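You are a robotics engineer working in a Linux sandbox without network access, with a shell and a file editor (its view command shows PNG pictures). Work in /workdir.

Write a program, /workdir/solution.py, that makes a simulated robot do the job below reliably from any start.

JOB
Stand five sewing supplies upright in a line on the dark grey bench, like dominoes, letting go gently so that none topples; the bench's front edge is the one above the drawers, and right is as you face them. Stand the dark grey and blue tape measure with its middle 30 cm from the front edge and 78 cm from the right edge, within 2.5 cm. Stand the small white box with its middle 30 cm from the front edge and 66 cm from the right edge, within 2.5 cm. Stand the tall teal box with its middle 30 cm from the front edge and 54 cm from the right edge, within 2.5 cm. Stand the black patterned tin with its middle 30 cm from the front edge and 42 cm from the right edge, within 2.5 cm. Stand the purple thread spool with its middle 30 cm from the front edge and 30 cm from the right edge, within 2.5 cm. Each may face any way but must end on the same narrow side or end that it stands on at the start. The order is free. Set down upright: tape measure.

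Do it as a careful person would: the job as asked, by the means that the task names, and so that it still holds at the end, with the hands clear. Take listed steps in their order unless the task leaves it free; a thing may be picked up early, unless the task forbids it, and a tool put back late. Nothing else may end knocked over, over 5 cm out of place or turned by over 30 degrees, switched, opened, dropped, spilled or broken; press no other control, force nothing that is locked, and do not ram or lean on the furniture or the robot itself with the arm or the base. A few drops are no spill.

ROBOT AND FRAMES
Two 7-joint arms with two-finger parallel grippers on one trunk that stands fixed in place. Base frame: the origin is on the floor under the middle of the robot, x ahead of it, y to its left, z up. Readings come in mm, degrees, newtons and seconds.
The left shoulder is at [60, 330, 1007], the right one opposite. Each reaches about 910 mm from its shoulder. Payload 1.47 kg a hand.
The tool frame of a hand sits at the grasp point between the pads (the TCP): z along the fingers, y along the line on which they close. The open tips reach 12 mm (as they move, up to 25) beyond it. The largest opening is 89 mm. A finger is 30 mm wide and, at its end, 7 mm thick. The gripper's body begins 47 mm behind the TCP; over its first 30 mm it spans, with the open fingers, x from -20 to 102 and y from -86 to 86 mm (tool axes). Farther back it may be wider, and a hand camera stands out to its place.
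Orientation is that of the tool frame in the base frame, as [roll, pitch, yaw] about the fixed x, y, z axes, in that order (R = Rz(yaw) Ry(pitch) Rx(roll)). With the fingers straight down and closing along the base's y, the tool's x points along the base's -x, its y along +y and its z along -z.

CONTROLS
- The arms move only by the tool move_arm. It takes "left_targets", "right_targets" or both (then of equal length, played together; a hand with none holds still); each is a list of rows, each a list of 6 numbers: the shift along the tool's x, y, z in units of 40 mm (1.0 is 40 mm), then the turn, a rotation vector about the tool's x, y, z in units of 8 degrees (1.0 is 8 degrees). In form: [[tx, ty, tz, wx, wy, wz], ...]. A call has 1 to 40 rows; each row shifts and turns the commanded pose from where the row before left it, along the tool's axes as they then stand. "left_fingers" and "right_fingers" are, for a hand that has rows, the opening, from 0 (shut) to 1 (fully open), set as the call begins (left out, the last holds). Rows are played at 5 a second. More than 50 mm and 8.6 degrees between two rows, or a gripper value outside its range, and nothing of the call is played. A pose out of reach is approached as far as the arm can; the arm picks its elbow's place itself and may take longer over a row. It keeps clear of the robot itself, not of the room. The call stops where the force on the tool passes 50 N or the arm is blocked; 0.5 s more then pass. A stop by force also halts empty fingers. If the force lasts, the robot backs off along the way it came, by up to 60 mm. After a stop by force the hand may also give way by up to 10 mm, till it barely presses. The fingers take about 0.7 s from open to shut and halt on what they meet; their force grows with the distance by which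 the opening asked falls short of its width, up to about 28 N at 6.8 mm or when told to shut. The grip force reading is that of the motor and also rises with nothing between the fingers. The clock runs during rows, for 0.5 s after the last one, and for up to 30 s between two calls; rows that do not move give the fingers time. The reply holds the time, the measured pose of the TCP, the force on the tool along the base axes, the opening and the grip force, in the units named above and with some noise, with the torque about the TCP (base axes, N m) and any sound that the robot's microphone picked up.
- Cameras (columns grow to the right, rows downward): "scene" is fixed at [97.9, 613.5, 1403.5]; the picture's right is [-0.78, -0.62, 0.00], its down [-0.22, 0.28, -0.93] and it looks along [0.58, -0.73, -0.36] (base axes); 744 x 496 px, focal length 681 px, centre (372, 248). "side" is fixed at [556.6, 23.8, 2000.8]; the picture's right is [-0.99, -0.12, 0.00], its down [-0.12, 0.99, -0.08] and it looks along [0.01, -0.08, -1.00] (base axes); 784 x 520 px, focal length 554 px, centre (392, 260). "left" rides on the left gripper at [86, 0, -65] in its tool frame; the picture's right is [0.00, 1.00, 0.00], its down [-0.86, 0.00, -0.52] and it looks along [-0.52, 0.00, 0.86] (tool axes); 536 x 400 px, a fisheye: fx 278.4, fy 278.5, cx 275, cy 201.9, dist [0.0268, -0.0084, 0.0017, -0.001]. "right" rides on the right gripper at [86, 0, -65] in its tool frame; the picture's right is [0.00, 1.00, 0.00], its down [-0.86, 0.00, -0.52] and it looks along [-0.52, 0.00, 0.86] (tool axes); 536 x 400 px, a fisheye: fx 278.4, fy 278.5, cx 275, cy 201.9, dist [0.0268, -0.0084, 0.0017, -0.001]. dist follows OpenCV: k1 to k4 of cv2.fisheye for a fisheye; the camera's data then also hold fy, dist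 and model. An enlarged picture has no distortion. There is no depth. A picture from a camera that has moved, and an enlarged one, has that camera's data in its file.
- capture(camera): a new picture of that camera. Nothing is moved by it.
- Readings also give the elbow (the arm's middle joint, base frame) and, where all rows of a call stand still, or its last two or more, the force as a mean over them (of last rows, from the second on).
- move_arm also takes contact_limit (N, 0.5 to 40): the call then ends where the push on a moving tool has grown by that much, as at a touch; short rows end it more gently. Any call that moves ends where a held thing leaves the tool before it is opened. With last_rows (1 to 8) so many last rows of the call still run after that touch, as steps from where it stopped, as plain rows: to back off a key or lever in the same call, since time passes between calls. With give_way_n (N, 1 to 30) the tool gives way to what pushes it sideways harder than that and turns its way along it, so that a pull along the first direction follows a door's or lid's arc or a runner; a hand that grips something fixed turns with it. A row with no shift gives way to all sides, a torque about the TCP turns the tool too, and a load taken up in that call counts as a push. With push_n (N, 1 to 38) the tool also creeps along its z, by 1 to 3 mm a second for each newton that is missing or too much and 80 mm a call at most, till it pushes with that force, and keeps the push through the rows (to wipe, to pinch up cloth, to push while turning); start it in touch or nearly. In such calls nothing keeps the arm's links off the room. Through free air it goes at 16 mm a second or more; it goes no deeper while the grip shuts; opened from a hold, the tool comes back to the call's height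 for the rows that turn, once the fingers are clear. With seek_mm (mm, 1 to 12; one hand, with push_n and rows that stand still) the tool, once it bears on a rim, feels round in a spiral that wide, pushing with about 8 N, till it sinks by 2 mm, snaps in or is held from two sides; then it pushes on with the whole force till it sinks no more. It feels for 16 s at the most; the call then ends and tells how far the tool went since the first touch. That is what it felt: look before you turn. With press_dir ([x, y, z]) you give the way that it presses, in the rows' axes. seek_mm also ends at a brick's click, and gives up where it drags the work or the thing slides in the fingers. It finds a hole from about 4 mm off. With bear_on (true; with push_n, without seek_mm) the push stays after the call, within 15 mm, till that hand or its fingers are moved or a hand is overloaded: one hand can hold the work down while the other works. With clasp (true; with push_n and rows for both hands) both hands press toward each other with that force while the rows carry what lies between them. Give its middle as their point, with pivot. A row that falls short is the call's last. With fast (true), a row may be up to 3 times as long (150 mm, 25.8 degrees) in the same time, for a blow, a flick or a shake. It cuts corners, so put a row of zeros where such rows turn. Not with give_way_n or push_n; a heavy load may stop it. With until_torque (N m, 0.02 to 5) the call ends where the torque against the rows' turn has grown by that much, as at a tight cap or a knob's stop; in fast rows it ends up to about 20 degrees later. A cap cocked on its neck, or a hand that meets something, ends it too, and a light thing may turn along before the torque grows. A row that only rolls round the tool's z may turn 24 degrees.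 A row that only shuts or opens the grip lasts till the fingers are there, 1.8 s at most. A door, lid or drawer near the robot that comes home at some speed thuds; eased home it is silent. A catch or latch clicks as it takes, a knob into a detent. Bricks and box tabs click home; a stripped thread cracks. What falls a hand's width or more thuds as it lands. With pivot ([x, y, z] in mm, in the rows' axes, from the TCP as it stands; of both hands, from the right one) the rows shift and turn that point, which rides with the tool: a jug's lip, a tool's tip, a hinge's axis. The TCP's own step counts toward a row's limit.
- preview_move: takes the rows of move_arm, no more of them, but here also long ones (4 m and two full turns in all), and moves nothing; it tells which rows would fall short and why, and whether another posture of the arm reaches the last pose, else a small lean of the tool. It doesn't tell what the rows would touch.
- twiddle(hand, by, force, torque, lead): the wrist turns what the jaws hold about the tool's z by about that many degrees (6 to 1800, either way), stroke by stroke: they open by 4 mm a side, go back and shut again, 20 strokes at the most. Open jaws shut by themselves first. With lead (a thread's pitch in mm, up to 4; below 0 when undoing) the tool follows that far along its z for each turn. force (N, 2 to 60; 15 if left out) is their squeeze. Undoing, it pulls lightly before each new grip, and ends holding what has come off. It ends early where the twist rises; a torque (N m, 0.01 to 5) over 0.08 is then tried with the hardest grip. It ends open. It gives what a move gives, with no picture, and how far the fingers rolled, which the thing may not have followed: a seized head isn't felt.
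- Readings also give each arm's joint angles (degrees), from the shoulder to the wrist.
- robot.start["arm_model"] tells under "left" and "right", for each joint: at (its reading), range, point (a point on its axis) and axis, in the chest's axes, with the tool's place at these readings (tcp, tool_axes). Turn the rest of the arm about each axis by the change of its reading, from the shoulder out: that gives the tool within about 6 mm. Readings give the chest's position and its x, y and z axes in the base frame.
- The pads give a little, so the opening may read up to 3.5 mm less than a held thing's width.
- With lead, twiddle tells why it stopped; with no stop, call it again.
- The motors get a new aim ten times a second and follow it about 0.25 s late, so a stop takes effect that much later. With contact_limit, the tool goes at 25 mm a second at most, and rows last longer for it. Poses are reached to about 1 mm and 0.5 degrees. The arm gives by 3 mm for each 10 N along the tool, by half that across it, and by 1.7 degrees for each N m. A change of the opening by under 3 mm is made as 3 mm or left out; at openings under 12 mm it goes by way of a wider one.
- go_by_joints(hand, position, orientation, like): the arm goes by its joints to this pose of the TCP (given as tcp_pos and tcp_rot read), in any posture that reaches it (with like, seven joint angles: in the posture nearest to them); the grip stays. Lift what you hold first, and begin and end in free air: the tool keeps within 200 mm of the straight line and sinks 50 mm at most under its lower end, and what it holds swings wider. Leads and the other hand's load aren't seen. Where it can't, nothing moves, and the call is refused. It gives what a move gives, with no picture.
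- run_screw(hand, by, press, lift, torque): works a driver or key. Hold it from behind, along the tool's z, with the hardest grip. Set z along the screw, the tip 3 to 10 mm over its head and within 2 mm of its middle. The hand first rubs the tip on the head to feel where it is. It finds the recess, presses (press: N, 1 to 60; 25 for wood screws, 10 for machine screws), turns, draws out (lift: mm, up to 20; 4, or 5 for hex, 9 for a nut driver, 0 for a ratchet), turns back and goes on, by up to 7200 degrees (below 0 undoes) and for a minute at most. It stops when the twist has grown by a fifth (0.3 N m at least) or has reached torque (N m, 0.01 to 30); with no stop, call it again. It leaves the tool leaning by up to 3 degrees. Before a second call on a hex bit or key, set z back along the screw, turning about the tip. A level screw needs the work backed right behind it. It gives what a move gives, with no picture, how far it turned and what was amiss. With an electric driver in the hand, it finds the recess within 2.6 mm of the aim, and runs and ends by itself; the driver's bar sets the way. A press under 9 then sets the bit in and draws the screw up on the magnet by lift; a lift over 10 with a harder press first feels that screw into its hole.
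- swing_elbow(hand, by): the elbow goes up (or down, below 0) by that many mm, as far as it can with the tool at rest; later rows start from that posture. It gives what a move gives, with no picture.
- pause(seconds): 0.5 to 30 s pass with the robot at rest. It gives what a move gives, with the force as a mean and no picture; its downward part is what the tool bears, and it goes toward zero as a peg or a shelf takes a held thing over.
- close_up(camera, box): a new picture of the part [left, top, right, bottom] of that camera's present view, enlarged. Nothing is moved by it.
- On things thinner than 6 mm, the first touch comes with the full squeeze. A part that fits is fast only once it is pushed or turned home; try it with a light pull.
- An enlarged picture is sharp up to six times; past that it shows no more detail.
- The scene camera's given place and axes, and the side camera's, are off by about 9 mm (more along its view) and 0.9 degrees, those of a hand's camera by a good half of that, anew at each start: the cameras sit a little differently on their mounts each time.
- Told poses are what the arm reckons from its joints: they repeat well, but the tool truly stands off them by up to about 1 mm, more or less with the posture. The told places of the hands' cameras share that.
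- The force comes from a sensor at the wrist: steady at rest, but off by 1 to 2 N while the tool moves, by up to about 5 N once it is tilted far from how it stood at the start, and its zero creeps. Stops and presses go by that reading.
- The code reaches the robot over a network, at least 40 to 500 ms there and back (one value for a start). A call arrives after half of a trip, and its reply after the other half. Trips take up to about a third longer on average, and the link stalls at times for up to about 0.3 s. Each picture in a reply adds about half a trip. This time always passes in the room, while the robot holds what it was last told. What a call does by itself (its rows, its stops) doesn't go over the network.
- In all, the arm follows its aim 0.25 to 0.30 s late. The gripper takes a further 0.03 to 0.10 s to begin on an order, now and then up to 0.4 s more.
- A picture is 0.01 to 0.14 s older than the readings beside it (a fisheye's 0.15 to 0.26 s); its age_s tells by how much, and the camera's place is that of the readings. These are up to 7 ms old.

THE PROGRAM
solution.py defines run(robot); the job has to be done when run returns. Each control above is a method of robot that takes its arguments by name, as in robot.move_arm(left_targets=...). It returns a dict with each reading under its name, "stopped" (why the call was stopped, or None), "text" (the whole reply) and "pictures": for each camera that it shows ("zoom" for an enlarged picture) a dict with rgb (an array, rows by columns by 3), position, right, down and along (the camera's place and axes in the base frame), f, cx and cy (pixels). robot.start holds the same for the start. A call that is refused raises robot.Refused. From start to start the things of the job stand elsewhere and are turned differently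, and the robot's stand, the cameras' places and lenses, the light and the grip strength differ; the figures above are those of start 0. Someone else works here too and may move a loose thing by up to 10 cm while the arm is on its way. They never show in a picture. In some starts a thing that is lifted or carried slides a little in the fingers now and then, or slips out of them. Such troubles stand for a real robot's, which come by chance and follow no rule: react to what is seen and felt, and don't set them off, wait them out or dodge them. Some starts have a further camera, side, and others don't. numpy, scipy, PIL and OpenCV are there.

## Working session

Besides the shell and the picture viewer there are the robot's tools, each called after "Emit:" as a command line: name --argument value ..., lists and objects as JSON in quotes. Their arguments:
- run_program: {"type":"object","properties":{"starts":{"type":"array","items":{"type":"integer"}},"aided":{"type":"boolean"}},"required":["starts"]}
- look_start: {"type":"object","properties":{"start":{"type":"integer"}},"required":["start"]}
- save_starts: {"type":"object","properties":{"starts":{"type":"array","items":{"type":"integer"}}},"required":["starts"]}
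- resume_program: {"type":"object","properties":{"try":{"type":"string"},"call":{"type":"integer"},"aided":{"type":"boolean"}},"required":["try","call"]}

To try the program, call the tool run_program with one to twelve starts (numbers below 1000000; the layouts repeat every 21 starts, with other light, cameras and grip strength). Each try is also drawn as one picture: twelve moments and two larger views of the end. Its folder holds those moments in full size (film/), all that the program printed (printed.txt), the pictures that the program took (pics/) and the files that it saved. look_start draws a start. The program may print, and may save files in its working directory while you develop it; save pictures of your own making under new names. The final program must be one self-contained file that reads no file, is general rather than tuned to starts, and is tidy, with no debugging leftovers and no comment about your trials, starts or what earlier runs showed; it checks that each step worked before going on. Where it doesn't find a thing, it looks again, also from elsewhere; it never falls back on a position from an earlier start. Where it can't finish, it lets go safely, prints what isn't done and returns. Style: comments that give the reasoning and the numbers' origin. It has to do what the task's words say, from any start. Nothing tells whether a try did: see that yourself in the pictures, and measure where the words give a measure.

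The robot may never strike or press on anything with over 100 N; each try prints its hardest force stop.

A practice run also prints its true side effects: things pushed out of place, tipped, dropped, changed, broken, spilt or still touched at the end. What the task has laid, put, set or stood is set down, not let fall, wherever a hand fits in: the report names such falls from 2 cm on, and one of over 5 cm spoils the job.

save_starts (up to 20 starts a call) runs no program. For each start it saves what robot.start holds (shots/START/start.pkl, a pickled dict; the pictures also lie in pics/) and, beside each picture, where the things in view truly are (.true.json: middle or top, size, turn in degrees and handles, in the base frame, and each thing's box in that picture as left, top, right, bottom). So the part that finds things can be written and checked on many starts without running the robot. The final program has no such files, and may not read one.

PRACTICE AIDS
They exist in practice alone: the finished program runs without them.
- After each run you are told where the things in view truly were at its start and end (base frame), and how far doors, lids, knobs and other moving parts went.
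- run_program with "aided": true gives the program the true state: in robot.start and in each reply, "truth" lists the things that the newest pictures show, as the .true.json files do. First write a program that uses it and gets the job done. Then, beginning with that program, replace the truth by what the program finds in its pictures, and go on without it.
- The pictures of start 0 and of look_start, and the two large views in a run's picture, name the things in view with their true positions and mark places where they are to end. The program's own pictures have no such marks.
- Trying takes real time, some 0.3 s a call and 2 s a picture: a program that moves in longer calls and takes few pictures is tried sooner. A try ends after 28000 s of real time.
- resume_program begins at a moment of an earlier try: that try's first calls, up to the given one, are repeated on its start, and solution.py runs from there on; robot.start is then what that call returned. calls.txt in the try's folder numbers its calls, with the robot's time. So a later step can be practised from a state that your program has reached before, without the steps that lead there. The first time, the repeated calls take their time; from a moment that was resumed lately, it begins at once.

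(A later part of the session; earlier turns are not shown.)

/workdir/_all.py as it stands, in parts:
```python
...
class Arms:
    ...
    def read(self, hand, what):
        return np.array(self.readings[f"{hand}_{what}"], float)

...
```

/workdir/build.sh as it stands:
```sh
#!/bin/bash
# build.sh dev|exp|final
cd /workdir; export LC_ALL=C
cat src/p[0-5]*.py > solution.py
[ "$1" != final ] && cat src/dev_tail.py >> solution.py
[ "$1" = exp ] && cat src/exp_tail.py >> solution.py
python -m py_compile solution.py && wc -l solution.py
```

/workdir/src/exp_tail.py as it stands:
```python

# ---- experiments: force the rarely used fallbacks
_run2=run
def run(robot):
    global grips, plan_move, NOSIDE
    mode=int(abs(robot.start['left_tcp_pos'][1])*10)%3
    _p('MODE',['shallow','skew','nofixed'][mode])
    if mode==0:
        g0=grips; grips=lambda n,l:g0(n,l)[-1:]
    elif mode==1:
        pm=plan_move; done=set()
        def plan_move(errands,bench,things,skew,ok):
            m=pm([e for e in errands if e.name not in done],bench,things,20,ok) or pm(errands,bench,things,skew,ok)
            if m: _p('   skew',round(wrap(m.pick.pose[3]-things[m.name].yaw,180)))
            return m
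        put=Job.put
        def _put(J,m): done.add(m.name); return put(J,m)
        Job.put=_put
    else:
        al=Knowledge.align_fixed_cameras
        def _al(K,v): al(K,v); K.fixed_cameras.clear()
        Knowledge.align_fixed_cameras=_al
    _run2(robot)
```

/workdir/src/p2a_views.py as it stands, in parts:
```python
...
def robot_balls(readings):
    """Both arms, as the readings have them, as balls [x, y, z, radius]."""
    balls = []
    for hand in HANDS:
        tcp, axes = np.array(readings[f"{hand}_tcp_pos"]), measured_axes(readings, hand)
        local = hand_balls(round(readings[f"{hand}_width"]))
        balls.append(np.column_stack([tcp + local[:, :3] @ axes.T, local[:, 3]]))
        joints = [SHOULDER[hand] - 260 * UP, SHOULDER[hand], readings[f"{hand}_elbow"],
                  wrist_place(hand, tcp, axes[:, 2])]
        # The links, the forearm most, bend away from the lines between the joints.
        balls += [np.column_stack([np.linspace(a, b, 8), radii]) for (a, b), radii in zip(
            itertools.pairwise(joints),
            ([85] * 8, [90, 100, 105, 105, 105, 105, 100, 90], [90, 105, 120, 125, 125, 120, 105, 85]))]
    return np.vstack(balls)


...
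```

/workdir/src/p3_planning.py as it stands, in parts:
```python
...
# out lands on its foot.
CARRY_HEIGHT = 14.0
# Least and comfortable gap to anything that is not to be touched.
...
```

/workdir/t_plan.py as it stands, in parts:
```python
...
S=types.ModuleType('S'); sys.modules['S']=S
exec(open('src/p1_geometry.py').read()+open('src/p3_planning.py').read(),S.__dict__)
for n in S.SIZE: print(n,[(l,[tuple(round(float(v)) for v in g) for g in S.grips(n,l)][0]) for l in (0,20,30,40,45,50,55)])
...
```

Emit:
run_program --starts '[126,127,128,129,130,131,132,136,137,138,139,142]'

```text
start 126: the program ran to its end; ended at 268 s after 159 calls; force stops 0; side effects: none; picture: runs/012_start126/film.png
truly, at the start (base frame, mm): tape measure middle [660.0, 230.0, 978.0], turned 0.0 degrees; bench top top [960.0, 90.0, 945.0], turned -90.0 degrees; chalk box middle [667.0, 84.0, 970.0], turned 0.0 degrees; pin box middle [620.0, -30.0, 1012.0], turned -90.0 degrees; button tin middle [620.0, -170.0, 1000.0], turned -90.0 degrees; thread spool middle [792.0, -400.0, 966.0], turned -108.0 degrees
truly, at the end (base frame, mm): tape measure middle [787.0, 230.0, 978.0], turned 0.0 degrees; bench top top [960.0, 90.0, 945.0], turned -90.0 degrees; chalk box middle [788.0, 110.0, 970.0], turned 89.0 degrees; pin box middle [787.0, -9.0, 1012.0], turned -90.0 degrees; button tin middle [785.0, -130.0, 1000.0], turned -180.0 degrees; thread spool middle [786.0, -250.0, 966.0], turned -110.0 degrees
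truly, parts that move: right bench drawer slides from 0 (shut) to 340 (open) mm: 0 at the start, 0 to 0 on the way, 0 at the end; knurled clamp knob turns from 0 (shut) to 1584 (open) degrees: 0 at the start, 0 to 0 on the way, 0 at the end; left bench drawer slides from 0 (shut) to 340 (open) mm: 0 at the start, 0 to 0 on the way, 0 at the end; clamp bracket slides from -2 (shut) to 0 (open) mm: 0 at the start, 0 to 0 on the way, 0 at the end; clamp washer slides from 0 (shut) to 6 (open) mm: 0 at the start, 0 to 0 on the way, 0 at the end
All five stand in line; off by (mm): teal box 0, white box 2, thread spool 0, tape measure 1, black tin 1

start 127: the program ran to its end; ended at 282 s after 170 calls; force stops 0; side effects: none; picture: runs/012_start127/film.png
truly, at the start (base frame, mm): tape measure middle [710.0, 280.0, 978.0], turned 0.0 degrees; bench top top [1010.0, 140.0, 945.0], turned -90.0 degrees; chalk box middle [727.0, 154.0, 970.0], turned 0.0 degrees; pin box middle [690.0, 46.0, 1012.0], turned -90.0 degrees; button tin middle [670.0, -120.0, 1000.0], turned -90.0 degrees; thread spool middle [828.0, -397.0, 966.0], turned -94.0 degrees
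truly, at the end (base frame, mm): tape measure middle [835.0, 285.0, 978.0], turned 1.0 degrees; bench top top [1010.0, 140.0, 945.0], turned -90.0 degrees; chalk box middle [835.0, 165.0, 970.0], turned 90.0 degrees; pin box middle [835.0, 43.0, 1012.0], turned -90.0 degrees; button tin middle [836.0, -79.0, 1000.0], turned 180.0 degrees; thread spool middle [836.0, -197.0, 966.0], turned -90.0 degrees
truly, parts that move: right bench drawer slides from 0 (shut) to 340 (open) mm: 0 at the start, 0 to 0 on the way, 0 at the end; left bench drawer slides from 0 (shut) to 340 (open) mm: 0 at the start, 0 to 0 on the way, 0 at the end; knurled clamp knob turns from 0 (shut) to 1584 (open) degrees: 0 at the start, 0 to 0 on the way, 0 at the end; clamp bracket slides from -2 (shut) to 0 (open) mm: 0 at the start, 0 to 0 on the way, 0 at the end
All five stand in line; off by (mm): teal box 2, white box 1, thread spool 1, tape measure 1, black tin 2

start 128: the program ran to its end; ended at 336 s after 164 calls; force stops 0; side effects: none; picture: runs/012_start128/film.png
truly, at the start (base frame, mm): tape measure middle [710.0, 230.0, 978.0], turned 0.0 degrees; bench top top [1010.0, 90.0, 945.0], turned -90.0 degrees; chalk box middle [689.0, 126.0, 970.0], turned 0.0 degrees; pin box middle [658.0, -18.0, 1012.0], turned -90.0 degrees; button tin middle [670.0, -170.0, 1000.0], turned -90.0 degrees; thread spool middle [796.0, -408.0, 966.0], turned -36.0 degrees
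truly, at the end (base frame, mm): tape measure middle [837.0, 234.0, 978.0], turned 0.0 degrees; bench top top [1010.0, 90.0, 945.0], turned -90.0 degrees; chalk box middle [836.0, 115.0, 970.0], turned 90.0 degrees; pin box middle [836.0, -8.0, 1012.0], turned -90.0 degrees; button tin middle [829.0, -129.0, 1000.0], turned -180.0 degrees; thread spool middle [836.0, -248.0, 966.0], turned -37.0 degrees
truly, parts that move: right bench drawer slides from 0 (shut) to 340 (open) mm: 0 at the start, 0 to 0 on the way, 0 at the end; left bench drawer slides from 0 (shut) to 340 (open) mm: 0 at the start, 0 to 0 on the way, 0 at the end; knurled clamp knob turns from 0 (shut) to 1584 (open) degrees: 0 at the start, 0 to 0 on the way, 0 at the end; clamp bracket slides from -2 (shut) to 0 (open) mm: 0 at the start, 0 to 0 on the way, 0 at the end
All five stand in line; off by (mm): teal box 2, white box 1, thread spool 1, tape measure 1, black tin 2

start 129: the program ran to its end; ended at 249 s after 137 calls; force stops 0; side effects: none; picture: runs/012_start129/film.png
truly, at the start (base frame, mm): tape measure middle [610.0, 280.0, 978.0], turned 0.0 degrees; bench top top [910.0, 140.0, 945.0], turned -90.0 degrees; chalk box middle [625.0, 132.0, 970.0], turned 0.0 degrees; pin box middle [583.0, 26.0, 1012.0], turned -90.0 degrees; button tin middle [570.0, -120.0, 1000.0], turned -90.0 degrees; thread spool middle [810.0, -234.0, 966.0], turned 151.0 degrees
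truly, at the end (base frame, mm): tape measure middle [725.0, 283.0, 978.0], turned 0.0 degrees; bench top top [910.0, 140.0, 945.0], turned -90.0 degrees; chalk box middle [736.0, 162.0, 970.0], turned 90.0 degrees; pin box middle [737.0, 43.0, 1012.0], turned -89.0 degrees; button tin middle [734.0, -78.0, 1000.0], turned -179.0 degrees; thread spool middle [737.0, -198.0, 966.0], turned 151.0 degrees; hex key middle [750.0, 400.0, 947.0], turned -80.0 degrees
truly, parts that move: right bench drawer slides from 0 (shut) to 340 (open) mm: 0 at the start, 0 to 0 on the way, 0 at the end; knurled clamp knob turns from 0 (shut) to 1584 (open) degrees: 0 at the start, 0 to 0 on the way, 0 at the end; clamp bracket slides from -2 (shut) to 0 (open) mm: 0 at the start, 0 to 0 on the way, 0 at the end; left bench drawer slides from 0 (shut) to 340 (open) mm: 0 at the start, 0 to 0 on the way, 0 at the end; clamp washer slides from 0 (shut) to 6 (open) mm: 0 at the start, 0 to 0 on the way, 0 at the end
All five stand in line; off by (mm): teal box 1, white box 1, thread spool 1, tape measure 8, black tin 4

start 130: the program ran to its end; ended at 304 s after 167 calls; force stops 0; side effects: none; picture: runs/012_start130/film.png
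truly, at the start (base frame, mm): tape measure middle [610.0, 330.0, 978.0], turned 0.0 degrees; bench top top [910.0, 190.0, 945.0], turned -90.0 degrees; chalk box middle [592.0, 206.0, 970.0], turned 0.0 degrees; pin box middle [533.0, 87.0, 1012.0], turned -90.0 degrees; button tin middle [570.0, -70.0, 1000.0], turned -90.0 degrees; thread spool middle [496.0, -8.0, 966.0], turned -91.0 degrees
truly, at the end (base frame, mm): tape measure middle [737.0, 331.0, 978.0], turned 0.0 degrees; bench top top [910.0, 190.0, 945.0], turned -90.0 degrees; chalk box middle [736.0, 211.0, 970.0], turned 90.0 degrees; pin box middle [735.0, 91.0, 1012.0], turned -91.0 degrees; button tin middle [733.0, -26.0, 1000.0], turned 180.0 degrees; thread spool middle [735.0, -148.0, 966.0], turned -82.0 degrees; hex key middle [750.0, 450.0, 947.0], turned -80.0 degrees
truly, parts that move: right bench drawer slides from 0 (shut) to 340 (open) mm: 0 at the start, 0 to 0 on the way, 0 at the end; knurled clamp knob turns from 0 (shut) to 1584 (open) degrees: 0 at the start, 0 to 0 on the way, 0 at the end; left bench drawer slides from 0 (shut) to 340 (open) mm: 0 at the start, 0 to 0 on the way, 0 at the end; clamp bracket slides from -2 (shut) to 0 (open) mm: 0 at the start, 0 to 0 on the way, 0 at the end; clamp washer slides from 0 (shut) to 6 (open) mm: 0 at the start, 0 to 0 on the way, 0 at the end
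All five stand in line; off by (mm): teal box 1, white box 1, thread spool 1, tape measure 2, black tin 2

start 131: the program ran to its end; ended at 326 s after 152 calls; force stops 0; side effects: none; picture: runs/012_start131/film.png
truly, at the start (base frame, mm): tape measure middle [610.0, 330.0, 978.0], turned 0.0 degrees; bench top top [910.0, 190.0, 945.0], turned -90.0 degrees; chalk box middle [618.0, 159.0, 970.0], turned 0.0 degrees; pin box middle [567.0, 48.0, 1012.0], turned -90.0 degrees; button tin middle [570.0, -70.0, 1000.0], turned -90.0 degrees; thread spool middle [491.0, -146.0, 966.0], turned -41.0 degrees
truly, at the end (base frame, mm): tape measure middle [741.0, 330.0, 978.0], turned 0.0 degrees; bench top top [910.0, 190.0, 945.0], turned -90.0 degrees; chalk box middle [737.0, 210.0, 970.0], turned 90.0 degrees; pin box middle [737.0, 91.0, 1012.0], turned -90.0 degrees; button tin middle [734.0, -30.0, 1000.0], turned -180.0 degrees; thread spool middle [736.0, -149.0, 966.0], turned -44.0 degrees; hex key middle [750.0, 450.0, 947.0], turned -80.0 degrees
truly, parts that move: right bench drawer slides from 0 (shut) to 340 (open) mm: 0 at the start, 0 to 0 on the way, 0 at the end; knurled clamp knob turns from 0 (shut) to 1584 (open) degrees: 0 at the start, 0 to 0 on the way, 0 at the end; left bench drawer slides from 0 (shut) to 340 (open) mm: 0 at the start, 0 to 0 on the way, 0 at the end; clamp bracket slides from -2 (shut) to 0 (open) mm: 0 at the start, 0 to 0 on the way, 0 at the end; clamp washer slides from 0 (shut) to 6 (open) mm: 0 at the start, 0 to 0 on the way, 0 at the end
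All five stand in line; off by (mm): teal box 1, white box 1, thread spool 1, tape measure 4, black tin 0

start 132: the program ran to its end; ended at 260 s after 180 calls; force stops 0; side effects: none; picture: runs/012_start132/film.png
truly, at the start (base frame, mm): tape measure middle [660.0, 280.0, 978.0], turned 0.0 degrees; bench top top [960.0, 140.0, 945.0], turned -90.0 degrees; chalk box middle [674.0, 150.0, 970.0], turned 0.0 degrees; pin box middle [634.0, 46.0, 1012.0], turned -90.0 degrees; button tin middle [620.0, -120.0, 1000.0], turned -90.0 degrees; thread spool middle [733.0, -353.0, 966.0], turned 47.0 degrees
truly, at the end (base frame, mm): tape measure middle [787.0, 282.0, 978.0], turned 0.0 degrees; bench top top [960.0, 140.0, 945.0], turned -90.0 degrees; chalk box middle [785.0, 162.0, 970.0], turned 90.0 degrees; pin box middle [786.0, 43.0, 1012.0], turned -90.0 degrees; button tin middle [784.0, -79.0, 1000.0], turned -180.0 degrees; thread spool middle [786.0, -199.0, 966.0], turned 52.0 degrees
truly, parts that move: right bench drawer slides from 0 (shut) to 340 (open) mm: 0 at the start, 0 to 0 on the way, 0 at the end; knurled clamp knob turns from 0 (shut) to 1584 (open) degrees: 0 at the start, 0 to 0 on the way, 0 at the end; clamp bracket slides from -2 (shut) to 0 (open) mm: 0 at the start, 0 to 0 on the way, 0 at the end; clamp washer slides from 0 (shut) to 6 (open) mm: 0 at the start, 0 to 0 on the way, 0 at the end
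All five stand in line; off by (mm): teal box 1, white box 1, thread spool 0, tape measure 1, black tin 2

start 136: the program ran to its end; ended at 272 s after 154 calls; force stops 0; side effects: none; picture: runs/012_start136/film.png
truly, at the start (base frame, mm): tape measure middle [610.0, 280.0, 978.0], turned 0.0 degrees; bench top top [910.0, 140.0, 945.0], turned -90.0 degrees; chalk box middle [599.0, 190.0, 970.0], turned 0.0 degrees; pin box middle [553.0, 88.0, 1012.0], turned -90.0 degrees; button tin middle [570.0, -120.0, 1000.0], turned -90.0 degrees; thread spool middle [657.0, -442.0, 966.0], turned -55.0 degrees
truly, at the end (base frame, mm): tape measure middle [738.0, 279.0, 978.0], turned 0.0 degrees; bench top top [910.0, 140.0, 945.0], turned -90.0 degrees; chalk box middle [736.0, 160.0, 970.0], turned 90.0 degrees; pin box middle [737.0, 40.0, 1012.0], turned -90.0 degrees; button tin middle [736.0, -79.0, 1000.0], turned -180.0 degrees; thread spool middle [736.0, -200.0, 966.0], turned -60.0 degrees; hex key middle [750.0, 400.0, 947.0], turned -80.0 degrees
truly, parts that move: right bench drawer slides from 0 (shut) to 340 (open) mm: 0 at the start, 0 to 0 on the way, 0 at the end; knurled clamp knob turns from 0 (shut) to 1584 (open) degrees: 0 at the start, 0 to 0 on the way, 0 at the end; clamp bracket slides from -2 (shut) to 0 (open) mm: 0 at the start, 0 to 0 on the way, 0 at the end; left bench drawer slides from 0 (shut) to 340 (open) mm: 0 at the start, 0 to 0 on the way, 0 at the end; clamp washer slides from 0 (shut) to 6 (open) mm: 0 at the start, 0 to 0 on the way, 0 at the end
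All five stand in line; off by (mm): teal box 1, white box 1, thread spool 1, tape measure 2, black tin 1

start 137: the program ran to its end; ended at 344 s after 192 calls; force stops 0; side effects: none; picture: runs/012_start137/film.png
truly, at the start (base frame, mm): tape measure middle [660.0, 280.0, 978.0], turned 0.0 degrees; bench top top [960.0, 140.0, 945.0], turned -90.0 degrees; chalk box middle [638.0, 162.0, 970.0], turned 0.0 degrees; pin box middle [604.0, 52.0, 1012.0], turned -90.0 degrees; button tin middle [620.0, -120.0, 1000.0], turned -90.0 degrees; thread spool middle [542.0, -461.0, 966.0], turned 169.0 degrees
truly, at the end (base frame, mm): tape measure middle [788.0, 279.0, 978.0], turned 0.0 degrees; bench top top [960.0, 140.0, 945.0], turned -90.0 degrees; chalk box middle [787.0, 160.0, 970.0], turned 90.0 degrees; pin box middle [787.0, 39.0, 1012.0], turned -90.0 degrees; button tin middle [787.0, -81.0, 1000.0], turned -180.0 degrees; thread spool middle [786.0, -202.0, 966.0], turned 171.0 degrees
truly, parts that move: right bench drawer slides from 0 (shut) to 340 (open) mm: 0 at the start, 0 to 0 on the way, 0 at the end; knurled clamp knob turns from 0 (shut) to 1584 (open) degrees: 0 at the start, 0 to 0 on the way, 0 at the end; left bench drawer slides from 0 (shut) to 340 (open) mm: 0 at the start, 0 to 0 on the way, 0 at the end; clamp bracket slides from -2 (shut) to 0 (open) mm: 0 at the start, 0 to 0 on the way, 0 at the end; clamp washer slides from 0 (shut) to 6 (open) mm: 0 at the start, 0 to 0 on the way, 0 at the end
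All five stand in line; off by (mm): teal box 1, white box 1, thread spool 2, tape measure 1, black tin 2

start 138: the program ran to its end; ended at 247 s after 166 calls; force stops 0; side effects: none; picture: runs/012_start138/film.png
truly, at the start (base frame, mm): tape measure middle [610.0, 280.0, 978.0], turned 0.0 degrees; bench top top [910.0, 140.0, 945.0], turned -90.0 degrees; chalk box middle [589.0, 116.0, 970.0], turned 0.0 degrees; pin box middle [565.0, -1.0, 1012.0], turned -90.0 degrees; button tin middle [570.0, -120.0, 1000.0], turned -90.0 degrees; thread spool middle [816.0, -266.0, 966.0], turned 41.0 degrees
truly, at the end (base frame, mm): tape measure middle [738.0, 279.0, 978.0], turned 0.0 degrees; bench top top [910.0, 140.0, 945.0], turned -90.0 degrees; chalk box middle [736.0, 158.0, 970.0], turned 90.0 degrees; pin box middle [736.0, 38.0, 1012.0], turned -90.0 degrees; button tin middle [735.0, -80.0, 1000.0], turned -180.0 degrees; thread spool middle [734.0, -201.0, 966.0], turned 44.0 degrees; hex key middle [750.0, 400.0, 947.0], turned -80.0 degrees
truly, parts that move: right bench drawer slides from 0 (shut) to 340 (open) mm: 0 at the start, 0 to 0 on the way, 0 at the end; knurled clamp knob turns from 0 (shut) to 1584 (open) degrees: 0 at the start, 0 to 0 on the way, 0 at the end; clamp washer slides from 0 (shut) to 6 (open) mm: 0 at the start, 0 to 0 on the way, 0 at the end; clamp bracket slides from -2 (shut) to 0 (open) mm: 0 at the start, 0 to 0 on the way, 0 at the end; left bench drawer slides from 0 (shut) to 340 (open) mm: 0 at the start, 0 to 0 on the way, 0 at the end; single stitch key slides from 0 (shut) to 2 (open) mm: -0 at the start, -0 to -0 on the way, -0 at the end
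All five stand in line; off by (mm): teal box 1, white box 1, thread spool 1, tape measure 2, black tin 1

start 139: the program ran to its end; ended at 308 s after 185 calls; force stops 0; side effects: none; picture: runs/012_start139/film.png
truly, at the start (base frame, mm): tape measure middle [710.0, 330.0, 978.0], turned 0.0 degrees; bench top top [1010.0, 190.0, 945.0], turned -90.0 degrees; chalk box middle [718.0, 236.0, 970.0], turned 0.0 degrees; pin box middle [689.0, 116.0, 1012.0], turned -90.0 degrees; button tin middle [670.0, -70.0, 1000.0], turned -90.0 degrees; thread spool middle [558.0, -378.0, 966.0], turned -33.0 degrees
truly, at the end (base frame, mm): tape measure middle [837.0, 331.0, 978.0], turned 0.0 degrees; bench top top [1010.0, 190.0, 945.0], turned -90.0 degrees; chalk box middle [840.0, 210.0, 970.0], turned 79.0 degrees; pin box middle [837.0, 91.0, 1012.0], turned -91.0 degrees; button tin middle [832.0, -33.0, 1000.0], turned -178.0 degrees; thread spool middle [836.0, -151.0, 966.0], turned -63.0 degrees
truly, parts that move: right bench drawer slides from 0 (shut) to 340 (open) mm: 0 at the start, 0 to 0 on the way, 0 at the end; left bench drawer slides from 0 (shut) to 340 (open) mm: 0 at the start, 0 to 0 on the way, 0 at the end; knurled clamp knob turns from 0 (shut) to 1584 (open) degrees: 0 at the start, 0 to 0 on the way, 0 at the end; clamp bracket slides from -2 (shut) to 0 (open) mm: 0 at the start, 0 to 0 on the way, 0 at the end; clamp washer slides from 0 (shut) to 6 (open) mm: 0 at the start, 0 to 0 on the way, 0 at the end; single stitch key slides from 0 (shut) to 2 (open) mm: -0 at the start, -0 to -0 on the way, -0 at the end
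All five stand in line; off by (mm): teal box 1, white box 5, thread spool 1, tape measure 1, black tin 5

start 142: the program ran to its end; ended at 276 s after 183 calls; force stops 0; side effects: none; picture: runs/012_start142/film.png
truly, at the start (base frame, mm): tape measure middle [664.0, -269.0, 978.0], turned -45.0 degrees; bench top top [778.0, -580.0, 945.0], turned -135.0 degrees; chalk box middle [601.0, -312.0, 970.0], turned -45.0 degrees; pin box middle [477.0, -379.0, 1012.0], turned -135.0 degrees; button tin middle [354.0, -523.0, 1000.0], turned -135.0 degrees; thread spool middle [197.0, -560.0, 966.0], turned -161.0 degrees
truly, at the end (base frame, mm): tape measure middle [751.0, -356.0, 978.0], turned -45.0 degrees; bench top top [778.0, -580.0, 945.0], turned -135.0 degrees; chalk box middle [670.0, -443.0, 970.0], turned -135.0 degrees; pin box middle [585.0, -527.0, 1012.0], turned -137.0 degrees; button tin middle [499.0, -613.0, 1000.0], turned -46.0 degrees; thread spool middle [414.0, -697.0, 966.0], turned 125.0 degrees
truly, parts that move: right bench drawer slides from 0 (shut) to 340 (open) mm: 0 at the start, 0 to 0 on the way, 0 at the end; knurled clamp knob turns from 0 (shut) to 1584 (open) degrees: 0 at the start, 0 to 0 on the way, 0 at the end; clamp bracket slides from -2 (shut) to 0 (open) mm: 0 at the start, 0 to 0 on the way, 0 at the end; left bench drawer slides from 0 (shut) to 340 (open) mm: 0 at the start, 0 to 0 on the way, 0 at the end
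All five stand in line; off by (mm): teal box 1, white box 2, thread spool 1, tape measure 3, black tin 1
```

```bash
cd /workdir; for d in runs/012_*; do echo "== $d $(grep -E '^MODE' $d/out.txt) $(grep -E '^   skew' $d/out.txt | awk '{printf $2" "}') $(grep -E '^fixed' $d/out.txt | cut -c1-24)"; grep -E "UNWIND|CHANGED|LOST|found|refused|REFUSED|OUT OF|pick False|Traceback|Error|lim=None|lim=5|miss [0-9][0-9]|sketch False|measure False|lift [2-9]|lift 1[0-9][0-9]" $d/out.txt | cut -c1-170; done
```

```text
== runs/012_start126 MODE shallow  fixed ['scene'] {'left':
  check#22 white box tol=6.0 ok=False CHANGED whi by 73.3mm 2deg  [tea1.00/0.5 whi0.97/1.5 thr0.00/0.0 tap1.00/0.1 bla0.00/0.0] 0.3s
  pick False width 73.5
== runs/012_start127 MODE shallow  fixed ['scene', 'side'] 
  UNWIND right ([72.5, -60.8, -41.2, 92.2, -54.0, 105.0, 10.6], 236.6) -> [20.9, -27.6, -39.6, 96.4, -9.2, 81.5, -20.2] 239.4 [ 4.3200e+02 -5.5130e+02  1.2509e+03  5.0000
== runs/012_start128 MODE nofixed  fixed ['scene', 'side'] 
  check#25 thread spool tol=0.0 ok=False thr by 1.0mm 0deg LOST {'black tin'} [tea0.76/0.4 whi1.00/0.4 thr1.00/2.0 tap0.00/0.0 bla0.64/0.6] 0.2s
FIND_LOST {'black tin'}
found tea(658,-18,0) whi(835,114,-0) thr(835,-247,1) tap(837,233,-0) bla(669,-170,90)
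  UNWIND right ([107.6, 20.5, -156.4, 95.0, 26.5, 87.1, -46.7], 285.2) -> [2.7, -22.6, -29.0, 96.6, -0.1, 81.0, -27.0] 290.7 [ 4.3130e+02 -5.4960e+02  1.2518e+03  3.0000e
== runs/012_start129 MODE nofixed  fixed ['scene', 'side'] 
== runs/012_start130 MODE shallow  fixed ['scene'] {'left':
   stop t=254.0 right tcp=[672.7, -136.1, 1003.9] w=0.0 F=[0.0, -0.1, 0.2] lim=None stopped in row 22 (right hand): the held thing left the tool; the commanded pose is no
  put: miss 104.7 tea(735,90,-0) whi(736,210,0) thr(633,-130,3) tap(737,330,-0) bla(735,-26,-1)
== runs/012_start131 MODE skew 0 20 20 -20 20  fixed ['scene'] {'left':
== runs/012_start132 MODE shallow  fixed ['scene', 'side'] 
  check#27 white box tol=6.0 ok=False CHANGED whi by 68.3mm 3deg  [tea0.99/0.5 whi0.96/1.6 thr0.00/0.0 tap0.94/0.1 bla0.00/0.0] 0.4s
  pick False width 73.6
  UNWIND right ([59.6, -51.7, -45.3, 94.5, -41.8, 95.1, 4.0], 221.8) -> [16.9, -27.2, -37.3, 97.4, -7.4, 80.9, -20.9] 224.3 [ 429.9 -549.8 1249.4   -0.    25.1]
== runs/012_start136 MODE shallow  fixed ['scene'] {'left':
  UNWIND left ([49.8, -45.2, -45.9, 96.2, -33.3, 89.2, -1.6], 144.9) -> [17.1, -28.0, -36.9, 98.1, -8.2, 80.5, -20.1] 147.5 [4.2880e+02 5.4850e+02 1.2498e+03 2.0000e-01 2
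  UNWIND right ([106.4, 21.4, -156.0, 95.9, 27.3, 86.9, -47.1], 187.9) -> [21.3, -28.7, -39.3, 97.0, -10.2, 81.5, -18.7] 192.4 [ 4.2950e+02 -5.4980e+02  1.2506e+03 -2.000
== runs/012_start137 MODE shallow  fixed ['scene', 'side'] 
  put: miss 12.4 tea(774,39,180) whi(787,159,-0) thr(787,-203,-1) tap(787,279,0) bla(788,-82,0)
== runs/012_start138 MODE shallow  fixed ['scene', 'side'] 
== runs/012_start139 MODE shallow  fixed ['scene', 'side'] 
  check#17 white box tol=6.0 ok=False  LOST {'white box'} [tea1.00/0.5 whi0.00/2.0 thr0.00/0.0 tap1.00/1.6 bla0.00/0.0] 0.3s
  check#18 None tol=None ok=False CHANGED whi by 88.7mm -0deg  [tea1.00/1.9 whi1.00/4.5 thr1.00/2.5 tap0.97/3.5 bla0.97/1.3] 1.1s
  pick False width 74.0
  UNWIND right ([89.4, -72.6, -30.5, 91.5, -70.1, 121.2, 19.2], 255.2) -> [-9.0, -21.4, -21.3, 97.9, 4.7, 80.4, -30.1] 259.9 [ 4.2980e+02 -5.4920e+02  1.2485e+03 -2.0000e
== runs/012_start142 MODE skew 80 -20 -20 20 20 20  fixed ['scene', 'side'] 
  check#28 white box tol=6.0 ok=False  LOST {'tape measure'} [tea1.00/0.6 whi0.64/1.8 thr1.00/3.7 tap0.27/1.5 bla0.86/1.7] 1.1s
  pick False width 88.9
  refused plan white box right [ 601. -313.  973.   25.    0.] [ 668. -442.  973.  -45.    0.]
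```

```bash
cd /workdir && python - <<'EOF'
p='src/p2a_views.py'; s=open(p).read()
old=s[s.index("        # The links, the forearm most"):s.index("    return np.vstack(balls)")]
new='''        # The links bow away from the lines between the joints, the forearm most.
        bow = np.sin(np.linspace(0, np.pi, 8))
        balls += [np.column_stack([np.linspace(a, b, 8), 85 + most * bow])
                  for (a, b), most in zip(itertools.pairwise(joints), (0, 22, 42))]
'''
s=s.replace(old,new); open(p,'w').write(s)
p='src/p3_planning.py'; s=open(p).read()
s=s.replace("CARRY_HEIGHT = 14.0","CARRY_HEIGHT = 10.0"); open(p,'w').write(s)
EOF
cat > brief.sh <<'EOF'
#!/bin/bash
for d in "$@"; do echo "== $d $(grep -c . $d/out.txt) $(grep -E '^fixed' $d/out.txt | cut -d']' -f1) $(grep -c UNWIND $d/out.txt)unw $(grep 'NO SIDE' $d/out.txt)"; grep -E "CHANGED|LOST|found|refused|REFUSED|OUT OF|Traceback|Error|lim=None|lim=5|miss [0-9][0-9]|sketch False|measure False|lift [2-9]|lift 1[0-9][0-9]|cost [0-9][0-9][0-9]" $d/out.txt | cut -c1-175; done
EOF
./build.sh dev
```

```text
1581 solution.py
```

Emit:
run_program --starts '[140,141,143,144,145,146,147,148,149,150,156,163]'

```text
start 140: the program ran to its end; ended at 247 s after 157 calls; force stops 0; side effects: none; picture: runs/013_start140/film.png
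truly, at the start (base frame, mm): tape measure middle [610.0, 230.0, 978.0], turned 0.0 degrees; bench top top [910.0, 90.0, 945.0], turned -90.0 degrees; chalk box middle [610.0, 110.0, 970.0], turned 0.0 degrees; pin box middle [593.0, -7.0, 1012.0], turned -90.0 degrees; button tin middle [570.0, -170.0, 1000.0], turned -90.0 degrees; thread spool middle [752.0, -349.0, 966.0], turned -123.0 degrees
truly, at the end (base frame, mm): tape measure middle [737.0, 230.0, 978.0], turned 0.0 degrees; bench top top [910.0, 90.0, 945.0], turned -90.0 degrees; chalk box middle [737.0, 111.0, 970.0], turned 90.0 degrees; pin box middle [735.0, -11.0, 1012.0], turned -90.0 degrees; button tin middle [739.0, -131.0, 1000.0], turned -180.0 degrees; thread spool middle [735.0, -251.0, 966.0], turned -117.0 degrees; hex key middle [750.0, 350.0, 947.0], turned -80.0 degrees
truly, parts that move: right bench drawer slides from 0 (shut) to 340 (open) mm: 0 at the start, 0 to 0 on the way, 0 at the end; knurled clamp knob turns from 0 (shut) to 1584 (open) degrees: 0 at the start, 0 to 0 on the way, 0 at the end; clamp bracket slides from -2 (shut) to 0 (open) mm: 0 at the start, 0 to 0 on the way, 0 at the end; left bench drawer slides from 0 (shut) to 340 (open) mm: 0 at the start, 0 to 0 on the way, 0 at the end; clamp washer slides from 0 (shut) to 6 (open) mm: 0 at the start, 0 to 0 on the way, 0 at the end
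All five stand in line; off by (mm): teal box 1, white box 1, thread spool 1, tape measure 1, black tin 1

start 141: the program ran to its end; ended at 309 s after 166 calls; force stops 0; side effects: none; picture: runs/013_start141/film.png
truly, at the start (base frame, mm): tape measure middle [660.0, 330.0, 978.0], turned 0.0 degrees; bench top top [960.0, 190.0, 945.0], turned -90.0 degrees; chalk box middle [671.0, 178.0, 970.0], turned 0.0 degrees; pin box middle [651.0, 71.0, 1012.0], turned -90.0 degrees; button tin middle [620.0, -70.0, 1000.0], turned -90.0 degrees; thread spool middle [777.0, -313.0, 966.0], turned 43.0 degrees; right bench drawer middle [675.0, -94.0, 847.0], slid to 0.0 (shut 0.0, open 340.0)
truly, at the end (base frame, mm): tape measure middle [787.0, 331.0, 978.0], turned 0.0 degrees; bench top top [960.0, 190.0, 945.0], turned -90.0 degrees; chalk box middle [784.0, 210.0, 970.0], turned 90.0 degrees; pin box middle [785.0, 90.0, 1012.0], turned -90.0 degrees; button tin middle [785.0, -30.0, 1000.0], turned -179.0 degrees; thread spool middle [785.0, -150.0, 966.0], turned 47.0 degrees
truly, parts that move: right bench drawer slides from 0 (shut) to 340 (open) mm: 0 at the start, 0 to 0 on the way, 0 at the end; knurled clamp knob turns from 0 (shut) to 1584 (open) degrees: 0 at the start, 0 to 0 on the way, 0 at the end; left bench drawer slides from 0 (shut) to 340 (open) mm: 0 at the start, 0 to 0 on the way, 0 at the end; clamp bracket slides from -2 (shut) to 0 (open) mm: 0 at the start, 0 to 0 on the way, 0 at the end; clamp washer slides from 0 (shut) to 6 (open) mm: 0 at the start, 0 to 0 on the way, 0 at the end
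All five stand in line; off by (mm): teal box 0, white box 2, thread spool 1, tape measure 0, black tin 0

start 143: the program ran to its end; ended at 277 s after 158 calls; force stops 0; side effects: none; picture: runs/013_start143/film.png
truly, at the start (base frame, mm): tape measure middle [660.0, 330.0, 978.0], turned 0.0 degrees; bench top top [960.0, 190.0, 945.0], turned -90.0 degrees; chalk box middle [629.0, 209.0, 970.0], turned 0.0 degrees; pin box middle [607.0, 49.0, 1012.0], turned -90.0 degrees; button tin middle [620.0, -70.0, 1000.0], turned -90.0 degrees; thread spool middle [544.0, -48.0, 966.0], turned -171.0 degrees
truly, at the end (base frame, mm): tape measure middle [785.0, 328.0, 978.0], turned 0.0 degrees; bench top top [960.0, 190.0, 945.0], turned -90.0 degrees; chalk box middle [788.0, 208.0, 970.0], turned 90.0 degrees; pin box middle [786.0, 90.0, 1012.0], turned -90.0 degrees; button tin middle [784.0, -31.0, 1000.0], turned 180.0 degrees; thread spool middle [786.0, -151.0, 966.0], turned 173.0 degrees
truly, parts that move: right bench drawer slides from 0 (shut) to 340 (open) mm: 0 at the start, 0 to 0 on the way, 0 at the end; knurled clamp knob turns from 0 (shut) to 1584 (open) degrees: 0 at the start, 0 to 0 on the way, 0 at the end; left bench drawer slides from 0 (shut) to 340 (open) mm: 0 at the start, 0 to 0 on the way, 0 at the end; clamp bracket slides from -2 (shut) to 0 (open) mm: 0 at the start, 0 to 0 on the way, 0 at the end; clamp washer slides from 0 (shut) to 6 (open) mm: 0 at the start, 0 to 0 on the way, 0 at the end; single stitch key slides from 0 (shut) to 2 (open) mm: -0 at the start, -0 to -0 on the way, -0 at the end
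All five stand in line; off by (mm): teal box 2, white box 3, thread spool 2, tape measure 1, black tin 1

start 144: the program ran to its end; ended at 296 s after 149 calls; force stops 0; side effects: none; picture: runs/013_start144/film.png
truly, at the start (base frame, mm): tape measure middle [660.0, 280.0, 978.0], turned 0.0 degrees; bench top top [960.0, 140.0, 945.0], turned -90.0 degrees; chalk box middle [664.0, 134.0, 970.0], turned 0.0 degrees; pin box middle [645.0, 34.0, 1012.0], turned -90.0 degrees; button tin middle [620.0, -120.0, 1000.0], turned -90.0 degrees; thread spool middle [704.0, -406.0, 966.0], turned 114.0 degrees
truly, at the end (base frame, mm): tape measure middle [786.0, 279.0, 978.0], turned 0.0 degrees; bench top top [960.0, 140.0, 945.0], turned -90.0 degrees; chalk box middle [786.0, 159.0, 970.0], turned 90.0 degrees; pin box middle [784.0, 38.0, 1012.0], turned -90.0 degrees; button tin middle [786.0, -80.0, 1000.0], turned -180.0 degrees; thread spool middle [786.0, -201.0, 966.0], turned 114.0 degrees
truly, parts that move: right bench drawer slides from 0 (shut) to 340 (open) mm: 0 at the start, 0 to 0 on the way, 0 at the end; knurled clamp knob turns from 0 (shut) to 1584 (open) degrees: 0 at the start, 0 to 0 on the way, 0 at the end; left bench drawer slides from 0 (shut) to 340 (open) mm: 0 at the start, 0 to 0 on the way, 0 at the end; clamp bracket slides from -2 (shut) to 0 (open) mm: 0 at the start, 0 to 0 on the way, 0 at the end; clamp washer slides from 0 (shut) to 6 (open) mm: 0 at the start, 0 to 0 on the way, 0 at the end
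All five stand in line; off by (mm): teal box 1, white box 1, thread spool 1, tape measure 1, black tin 3

start 145: the program ran to its end; ended at 255 s after 166 calls; force stops 0; side effects: none; picture: runs/013_start145/film.png
truly, at the start (base frame, mm): tape measure middle [610.0, 280.0, 978.0], turned 0.0 degrees; bench top top [910.0, 140.0, 945.0], turned -90.0 degrees; chalk box middle [607.0, 135.0, 970.0], turned 0.0 degrees; pin box middle [570.0, 20.0, 1012.0], turned -90.0 degrees; button tin middle [570.0, -120.0, 1000.0], turned -90.0 degrees; thread spool middle [460.0, -313.0, 966.0], turned 48.0 degrees; right bench drawer middle [625.0, -144.0, 847.0], slid to 0.0 (shut 0.0, open 340.0)
truly, at the end (base frame, mm): tape measure middle [736.0, 281.0, 978.0], turned 0.0 degrees; bench top top [910.0, 140.0, 945.0], turned -90.0 degrees; chalk box middle [738.0, 162.0, 970.0], turned 90.0 degrees; pin box middle [736.0, 41.0, 1012.0], turned -90.0 degrees; button tin middle [737.0, -80.0, 1000.0], turned 180.0 degrees; thread spool middle [736.0, -199.0, 966.0], turned 106.0 degrees; hex key middle [750.0, 400.0, 947.0], turned -80.0 degrees
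truly, parts that move: right bench drawer slides from 0 (shut) to 340 (open) mm: 0 at the start, 0 to 0 on the way, 0 at the end; knurled clamp knob turns from 0 (shut) to 1584 (open) degrees: 0 at the start, 0 to 0 on the way, 0 at the end; left bench drawer slides from 0 (shut) to 340 (open) mm: 0 at the start, 0 to 0 on the way, 0 at the end; clamp bracket slides from -2 (shut) to 0 (open) mm: 0 at the start, 0 to 0 on the way, 0 at the end; clamp washer slides from 0 (shut) to 6 (open) mm: 0 at the start, 0 to 0 on the way, 0 at the end; single stitch key slides from 0 (shut) to 2 (open) mm: -0 at the start, -0 to -0 on the way, -0 at the end
All five stand in line; off by (mm): teal box 1, white box 3, thread spool 1, tape measure 1, black tin 2

start 146: the program ran to its end; ended at 273 s after 148 calls; force stops 0; side effects: none; picture: runs/013_start146/film.png
truly, at the start (base frame, mm): tape measure middle [610.0, 230.0, 978.0], turned 0.0 degrees; bench top top [910.0, 90.0, 945.0], turned -90.0 degrees; chalk box middle [629.0, 96.0, 970.0], turned 0.0 degrees; pin box middle [605.0, -50.0, 1012.0], turned -90.0 degrees; button tin middle [570.0, -170.0, 1000.0], turned -90.0 degrees; thread spool middle [714.0, -397.0, 966.0], turned 100.0 degrees
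truly, at the end (base frame, mm): tape measure middle [737.0, 230.0, 978.0], turned 0.0 degrees; bench top top [910.0, 90.0, 945.0], turned -90.0 degrees; chalk box middle [735.0, 110.0, 970.0], turned 90.0 degrees; pin box middle [736.0, -11.0, 1012.0], turned -90.0 degrees; button tin middle [736.0, -131.0, 1000.0], turned 180.0 degrees; thread spool middle [733.0, -251.0, 966.0], turned 105.0 degrees; hex key middle [750.0, 350.0, 947.0], turned -80.0 degrees
truly, parts that move: right bench drawer slides from 0 (shut) to 340 (open) mm: 0 at the start, 0 to 0 on the way, 0 at the end; knurled clamp knob turns from 0 (shut) to 1584 (open) degrees: 0 at the start, 0 to 0 on the way, 0 at the end; clamp bracket slides from -2 (shut) to 0 (open) mm: 0 at the start, 0 to 0 on the way, 0 at the end; left bench drawer slides from 0 (shut) to 340 (open) mm: 0 at the start, 0 to 0 on the way, 0 at the end; clamp washer slides from 0 (shut) to 6 (open) mm: 0 at the start, 0 to 0 on the way, 0 at the end; single stitch key slides from 0 (shut) to 2 (open) mm: -0 at the start, -0 to -0 on the way, -0 at the end
All five stand in line; off by (mm): teal box 1, white box 1, thread spool 2, tape measure 1, black tin 1

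start 147: the program ran to its end; ended at 340 s after 175 calls; force stops 0; side effects: none; picture: runs/013_start147/film.png
truly, at the start (base frame, mm): tape measure middle [660.0, 230.0, 978.0], turned 0.0 degrees; bench top top [960.0, 90.0, 945.0], turned -90.0 degrees; chalk box middle [667.0, 84.0, 970.0], turned 0.0 degrees; pin box middle [620.0, -30.0, 1012.0], turned -90.0 degrees; button tin middle [620.0, -170.0, 1000.0], turned -90.0 degrees; thread spool middle [792.0, -400.0, 966.0], turned -108.0 degrees
truly, at the end (base frame, mm): tape measure middle [787.0, 229.0, 978.0], turned 1.0 degrees; bench top top [960.0, 90.0, 945.0], turned -90.0 degrees; chalk box middle [787.0, 109.0, 970.0], turned 90.0 degrees; pin box middle [785.0, -10.0, 1012.0], turned -90.0 degrees; button tin middle [786.0, -130.0, 1000.0], turned -180.0 degrees; thread spool middle [783.0, -251.0, 966.0], turned -119.0 degrees
truly, parts that move: right bench drawer slides from 0 (shut) to 340 (open) mm: 0 at the start, 0 to 0 on the way, 0 at the end; knurled clamp knob turns from 0 (shut) to 1584 (open) degrees: 0 at the start, 0 to 0 on the way, 0 at the end; left bench drawer slides from 0 (shut) to 340 (open) mm: 0 at the start, 0 to 0 on the way, 0 at the end; clamp bracket slides from -2 (shut) to 0 (open) mm: 0 at the start, 0 to 0 on the way, 0 at the end; clamp washer slides from 0 (shut) to 6 (open) mm: 0 at the start, 0 to 0 on the way, 0 at the end
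All five stand in line; off by (mm): teal box 1, white box 2, thread spool 2, tape measure 1, black tin 2

start 148: the program ran to its end; ended at 304 s after 168 calls; force stops 0; side effects: none; picture: runs/013_start148/film.png
truly, at the start (base frame, mm): tape measure middle [710.0, 280.0, 978.0], turned 0.0 degrees; bench top top [1010.0, 140.0, 945.0], turned -90.0 degrees; chalk box middle [727.0, 154.0, 970.0], turned 0.0 degrees; pin box middle [690.0, 46.0, 1012.0], turned -90.0 degrees; button tin middle [670.0, -120.0, 1000.0], turned -90.0 degrees; thread spool middle [828.0, -397.0, 966.0], turned -94.0 degrees
truly, at the end (base frame, mm): tape measure middle [838.0, 282.0, 978.0], turned 0.0 degrees; bench top top [1010.0, 140.0, 945.0], turned -90.0 degrees; chalk box middle [835.0, 162.0, 970.0], turned 90.0 degrees; pin box middle [836.0, 43.0, 1012.0], turned -90.0 degrees; button tin middle [838.0, -79.0, 1000.0], turned 180.0 degrees; thread spool middle [837.0, -197.0, 966.0], turned -91.0 degrees
truly, parts that move: right bench drawer slides from 0 (shut) to 340 (open) mm: 0 at the start, 0 to 0 on the way, 0 at the end; left bench drawer slides from 0 (shut) to 340 (open) mm: 0 at the start, 0 to 0 on the way, 0 at the end; knurled clamp knob turns from 0 (shut) to 1584 (open) degrees: 0 at the start, 0 to 0 on the way, 0 at the end; clamp bracket slides from -2 (shut) to 0 (open) mm: 0 at the start, 0 to 0 on the way, 0 at the end
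All five stand in line; off by (mm): teal box 1, white box 1, thread spool 1, tape measure 3, black tin 4

start 149: the program ran to its end; ended at 234 s after 148 calls; force stops 0; side effects: none; picture: runs/013_start149/film.png
truly, at the start (base frame, mm): tape measure middle [710.0, 230.0, 978.0], turned 0.0 degrees; bench top top [1010.0, 90.0, 945.0], turned -90.0 degrees; chalk box middle [689.0, 126.0, 970.0], turned 0.0 degrees; pin box middle [658.0, -18.0, 1012.0], turned -90.0 degrees; button tin middle [670.0, -170.0, 1000.0], turned -90.0 degrees; thread spool middle [796.0, -408.0, 966.0], turned -36.0 degrees
truly, at the end (base frame, mm): tape measure middle [835.0, 226.0, 978.0], turned 0.0 degrees; bench top top [1010.0, 90.0, 945.0], turned -90.0 degrees; chalk box middle [836.0, 107.0, 970.0], turned 90.0 degrees; pin box middle [833.0, -11.0, 1012.0], turned -89.0 degrees; button tin middle [837.0, -132.0, 1000.0], turned 180.0 degrees; thread spool middle [835.0, -252.0, 966.0], turned -41.0 degrees
truly, parts that move: right bench drawer slides from 0 (shut) to 340 (open) mm: 0 at the start, 0 to 0 on the way, 0 at the end; left bench drawer slides from 0 (shut) to 340 (open) mm: 0 at the start, 0 to 0 on the way, 0 at the end; knurled clamp knob turns from 0 (shut) to 1584 (open) degrees: 0 at the start, 0 to 0 on the way, 0 at the end; clamp bracket slides from -2 (shut) to 0 (open) mm: 0 at the start, 0 to 0 on the way, 0 at the end
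All five stand in line; off by (mm): teal box 3, white box 1, thread spool 2, tape measure 1, black tin 3

start 150: the program ran to its end; ended at 304 s after 166 calls; force stops 0; side effects: none; picture: runs/013_start150/film.png
truly, at the start (base frame, mm): tape measure middle [610.0, 280.0, 978.0], turned 0.0 degrees; bench top top [910.0, 140.0, 945.0], turned -90.0 degrees; chalk box middle [625.0, 132.0, 970.0], turned 0.0 degrees; pin box middle [583.0, 26.0, 1012.0], turned -90.0 degrees; button tin middle [570.0, -120.0, 1000.0], turned -90.0 degrees; thread spool middle [810.0, -234.0, 966.0], turned 151.0 degrees; right bench drawer middle [625.0, -144.0, 847.0], slid to 0.0 (shut 0.0, open 340.0)
truly, at the end (base frame, mm): tape measure middle [737.0, 282.0, 978.0], turned 0.0 degrees; bench top top [910.0, 140.0, 945.0], turned -90.0 degrees; chalk box middle [736.0, 161.0, 970.0], turned 90.0 degrees; pin box middle [736.0, 41.0, 1012.0], turned -90.0 degrees; button tin middle [736.0, -79.0, 1000.0], turned 180.0 degrees; thread spool middle [735.0, -198.0, 966.0], turned 157.0 degrees; hex key middle [750.0, 400.0, 947.0], turned -80.0 degrees
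truly, parts that move: right bench drawer slides from 0 (shut) to 340 (open) mm: 0 at the start, 0 to 0 on the way, 0 at the end; knurled clamp knob turns from 0 (shut) to 1584 (open) degrees: 0 at the start, 0 to 0 on the way, 0 at the end; left bench drawer slides from 0 (shut) to 340 (open) mm: 0 at the start, 0 to 0 on the way, 0 at the end; clamp bracket slides from -2 (shut) to 0 (open) mm: 0 at the start, 0 to 0 on the way, 0 at the end; clamp washer slides from 0 (shut) to 6 (open) mm: 0 at the start, 0 to 0 on the way, 0 at the end
All five stand in line; off by (mm): teal box 1, white box 1, thread spool 1, tape measure 1, black tin 1

start 156: the program ran to its end; ended at 13 s after 7 calls; force stops 0; side effects: none; picture: runs/013_start156/film.png
truly, at the start (base frame, mm): tape measure middle [700.0, -233.0, 978.0], turned -45.0 degrees; bench top top [813.0, -544.0, 945.0], turned -135.0 degrees; chalk box middle [622.0, -297.0, 970.0], turned -45.0 degrees; pin box middle [518.0, -350.0, 1012.0], turned -135.0 degrees; button tin middle [389.0, -488.0, 1000.0], turned -135.0 degrees; thread spool middle [262.0, -507.0, 966.0], turned -1.0 degrees; right bench drawer middle [411.0, -543.0, 847.0], slid to 0.0 (shut 0.0, open 340.0)
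truly, at the end (base frame, mm): tape measure middle [700.0, -233.0, 978.0], turned -45.0 degrees; bench top top [813.0, -544.0, 945.0], turned -135.0 degrees; chalk box middle [622.0, -297.0, 970.0], turned -45.0 degrees; pin box middle [518.0, -350.0, 1012.0], turned -135.0 degrees; button tin middle [389.0, -488.0, 1000.0], turned -135.0 degrees; thread spool middle [262.0, -507.0, 966.0], turned -1.0 degrees
truly, parts that move: right bench drawer slides from 0 (shut) to 340 (open) mm: 0 at the start, 0 to 0 on the way, 0 at the end
Stopped, as the left hand cannot get out of the way. Not in place: tape measure, white box, teal box, black tin, thread spool.

start 163: the program ran to its end; ended at 279 s after 161 calls; force stops 0; side effects: none; picture: runs/013_start163/film.png
truly, at the start (base frame, mm): tape measure middle [664.0, -269.0, 978.0], turned -45.0 degrees; bench top top [778.0, -580.0, 945.0], turned -135.0 degrees; chalk box middle [601.0, -312.0, 970.0], turned -45.0 degrees; pin box middle [477.0, -379.0, 1012.0], turned -135.0 degrees; button tin middle [354.0, -523.0, 1000.0], turned -135.0 degrees; thread spool middle [197.0, -560.0, 966.0], turned -161.0 degrees; right bench drawer middle [375.0, -579.0, 847.0], slid to 0.0 (shut 0.0, open 340.0)
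truly, at the end (base frame, mm): tape measure middle [753.0, -356.0, 978.0], turned -44.0 degrees; bench top top [778.0, -580.0, 945.0], turned -135.0 degrees; chalk box middle [668.0, -443.0, 970.0], turned -135.0 degrees; pin box middle [584.0, -528.0, 1012.0], turned -135.0 degrees; button tin middle [498.0, -612.0, 1000.0], turned 135.0 degrees; thread spool middle [414.0, -697.0, 966.0], turned 135.0 degrees
truly, parts that move: right bench drawer slides from 0 (shut) to 340 (open) mm: 0 at the start, 0 to 0 on the way, 0 at the end; knurled clamp knob turns from 0 (shut) to 1584 (open) degrees: 0 at the start, 0 to 0 on the way, 0 at the end; clamp bracket slides from -2 (shut) to 0 (open) mm: 0 at the start, 0 to 0 on the way, 0 at the end; left bench drawer slides from 0 (shut) to 340 (open) mm: 0 at the start, 0 to 0 on the way, 0 at the end; clamp washer slides from 0 (shut) to 6 (open) mm: 0 at the start, 0 to 0 on the way, 0 at the end
All five stand in line; off by (mm): teal box 2, white box 1, thread spool 1, tape measure 1, black tin 2
```

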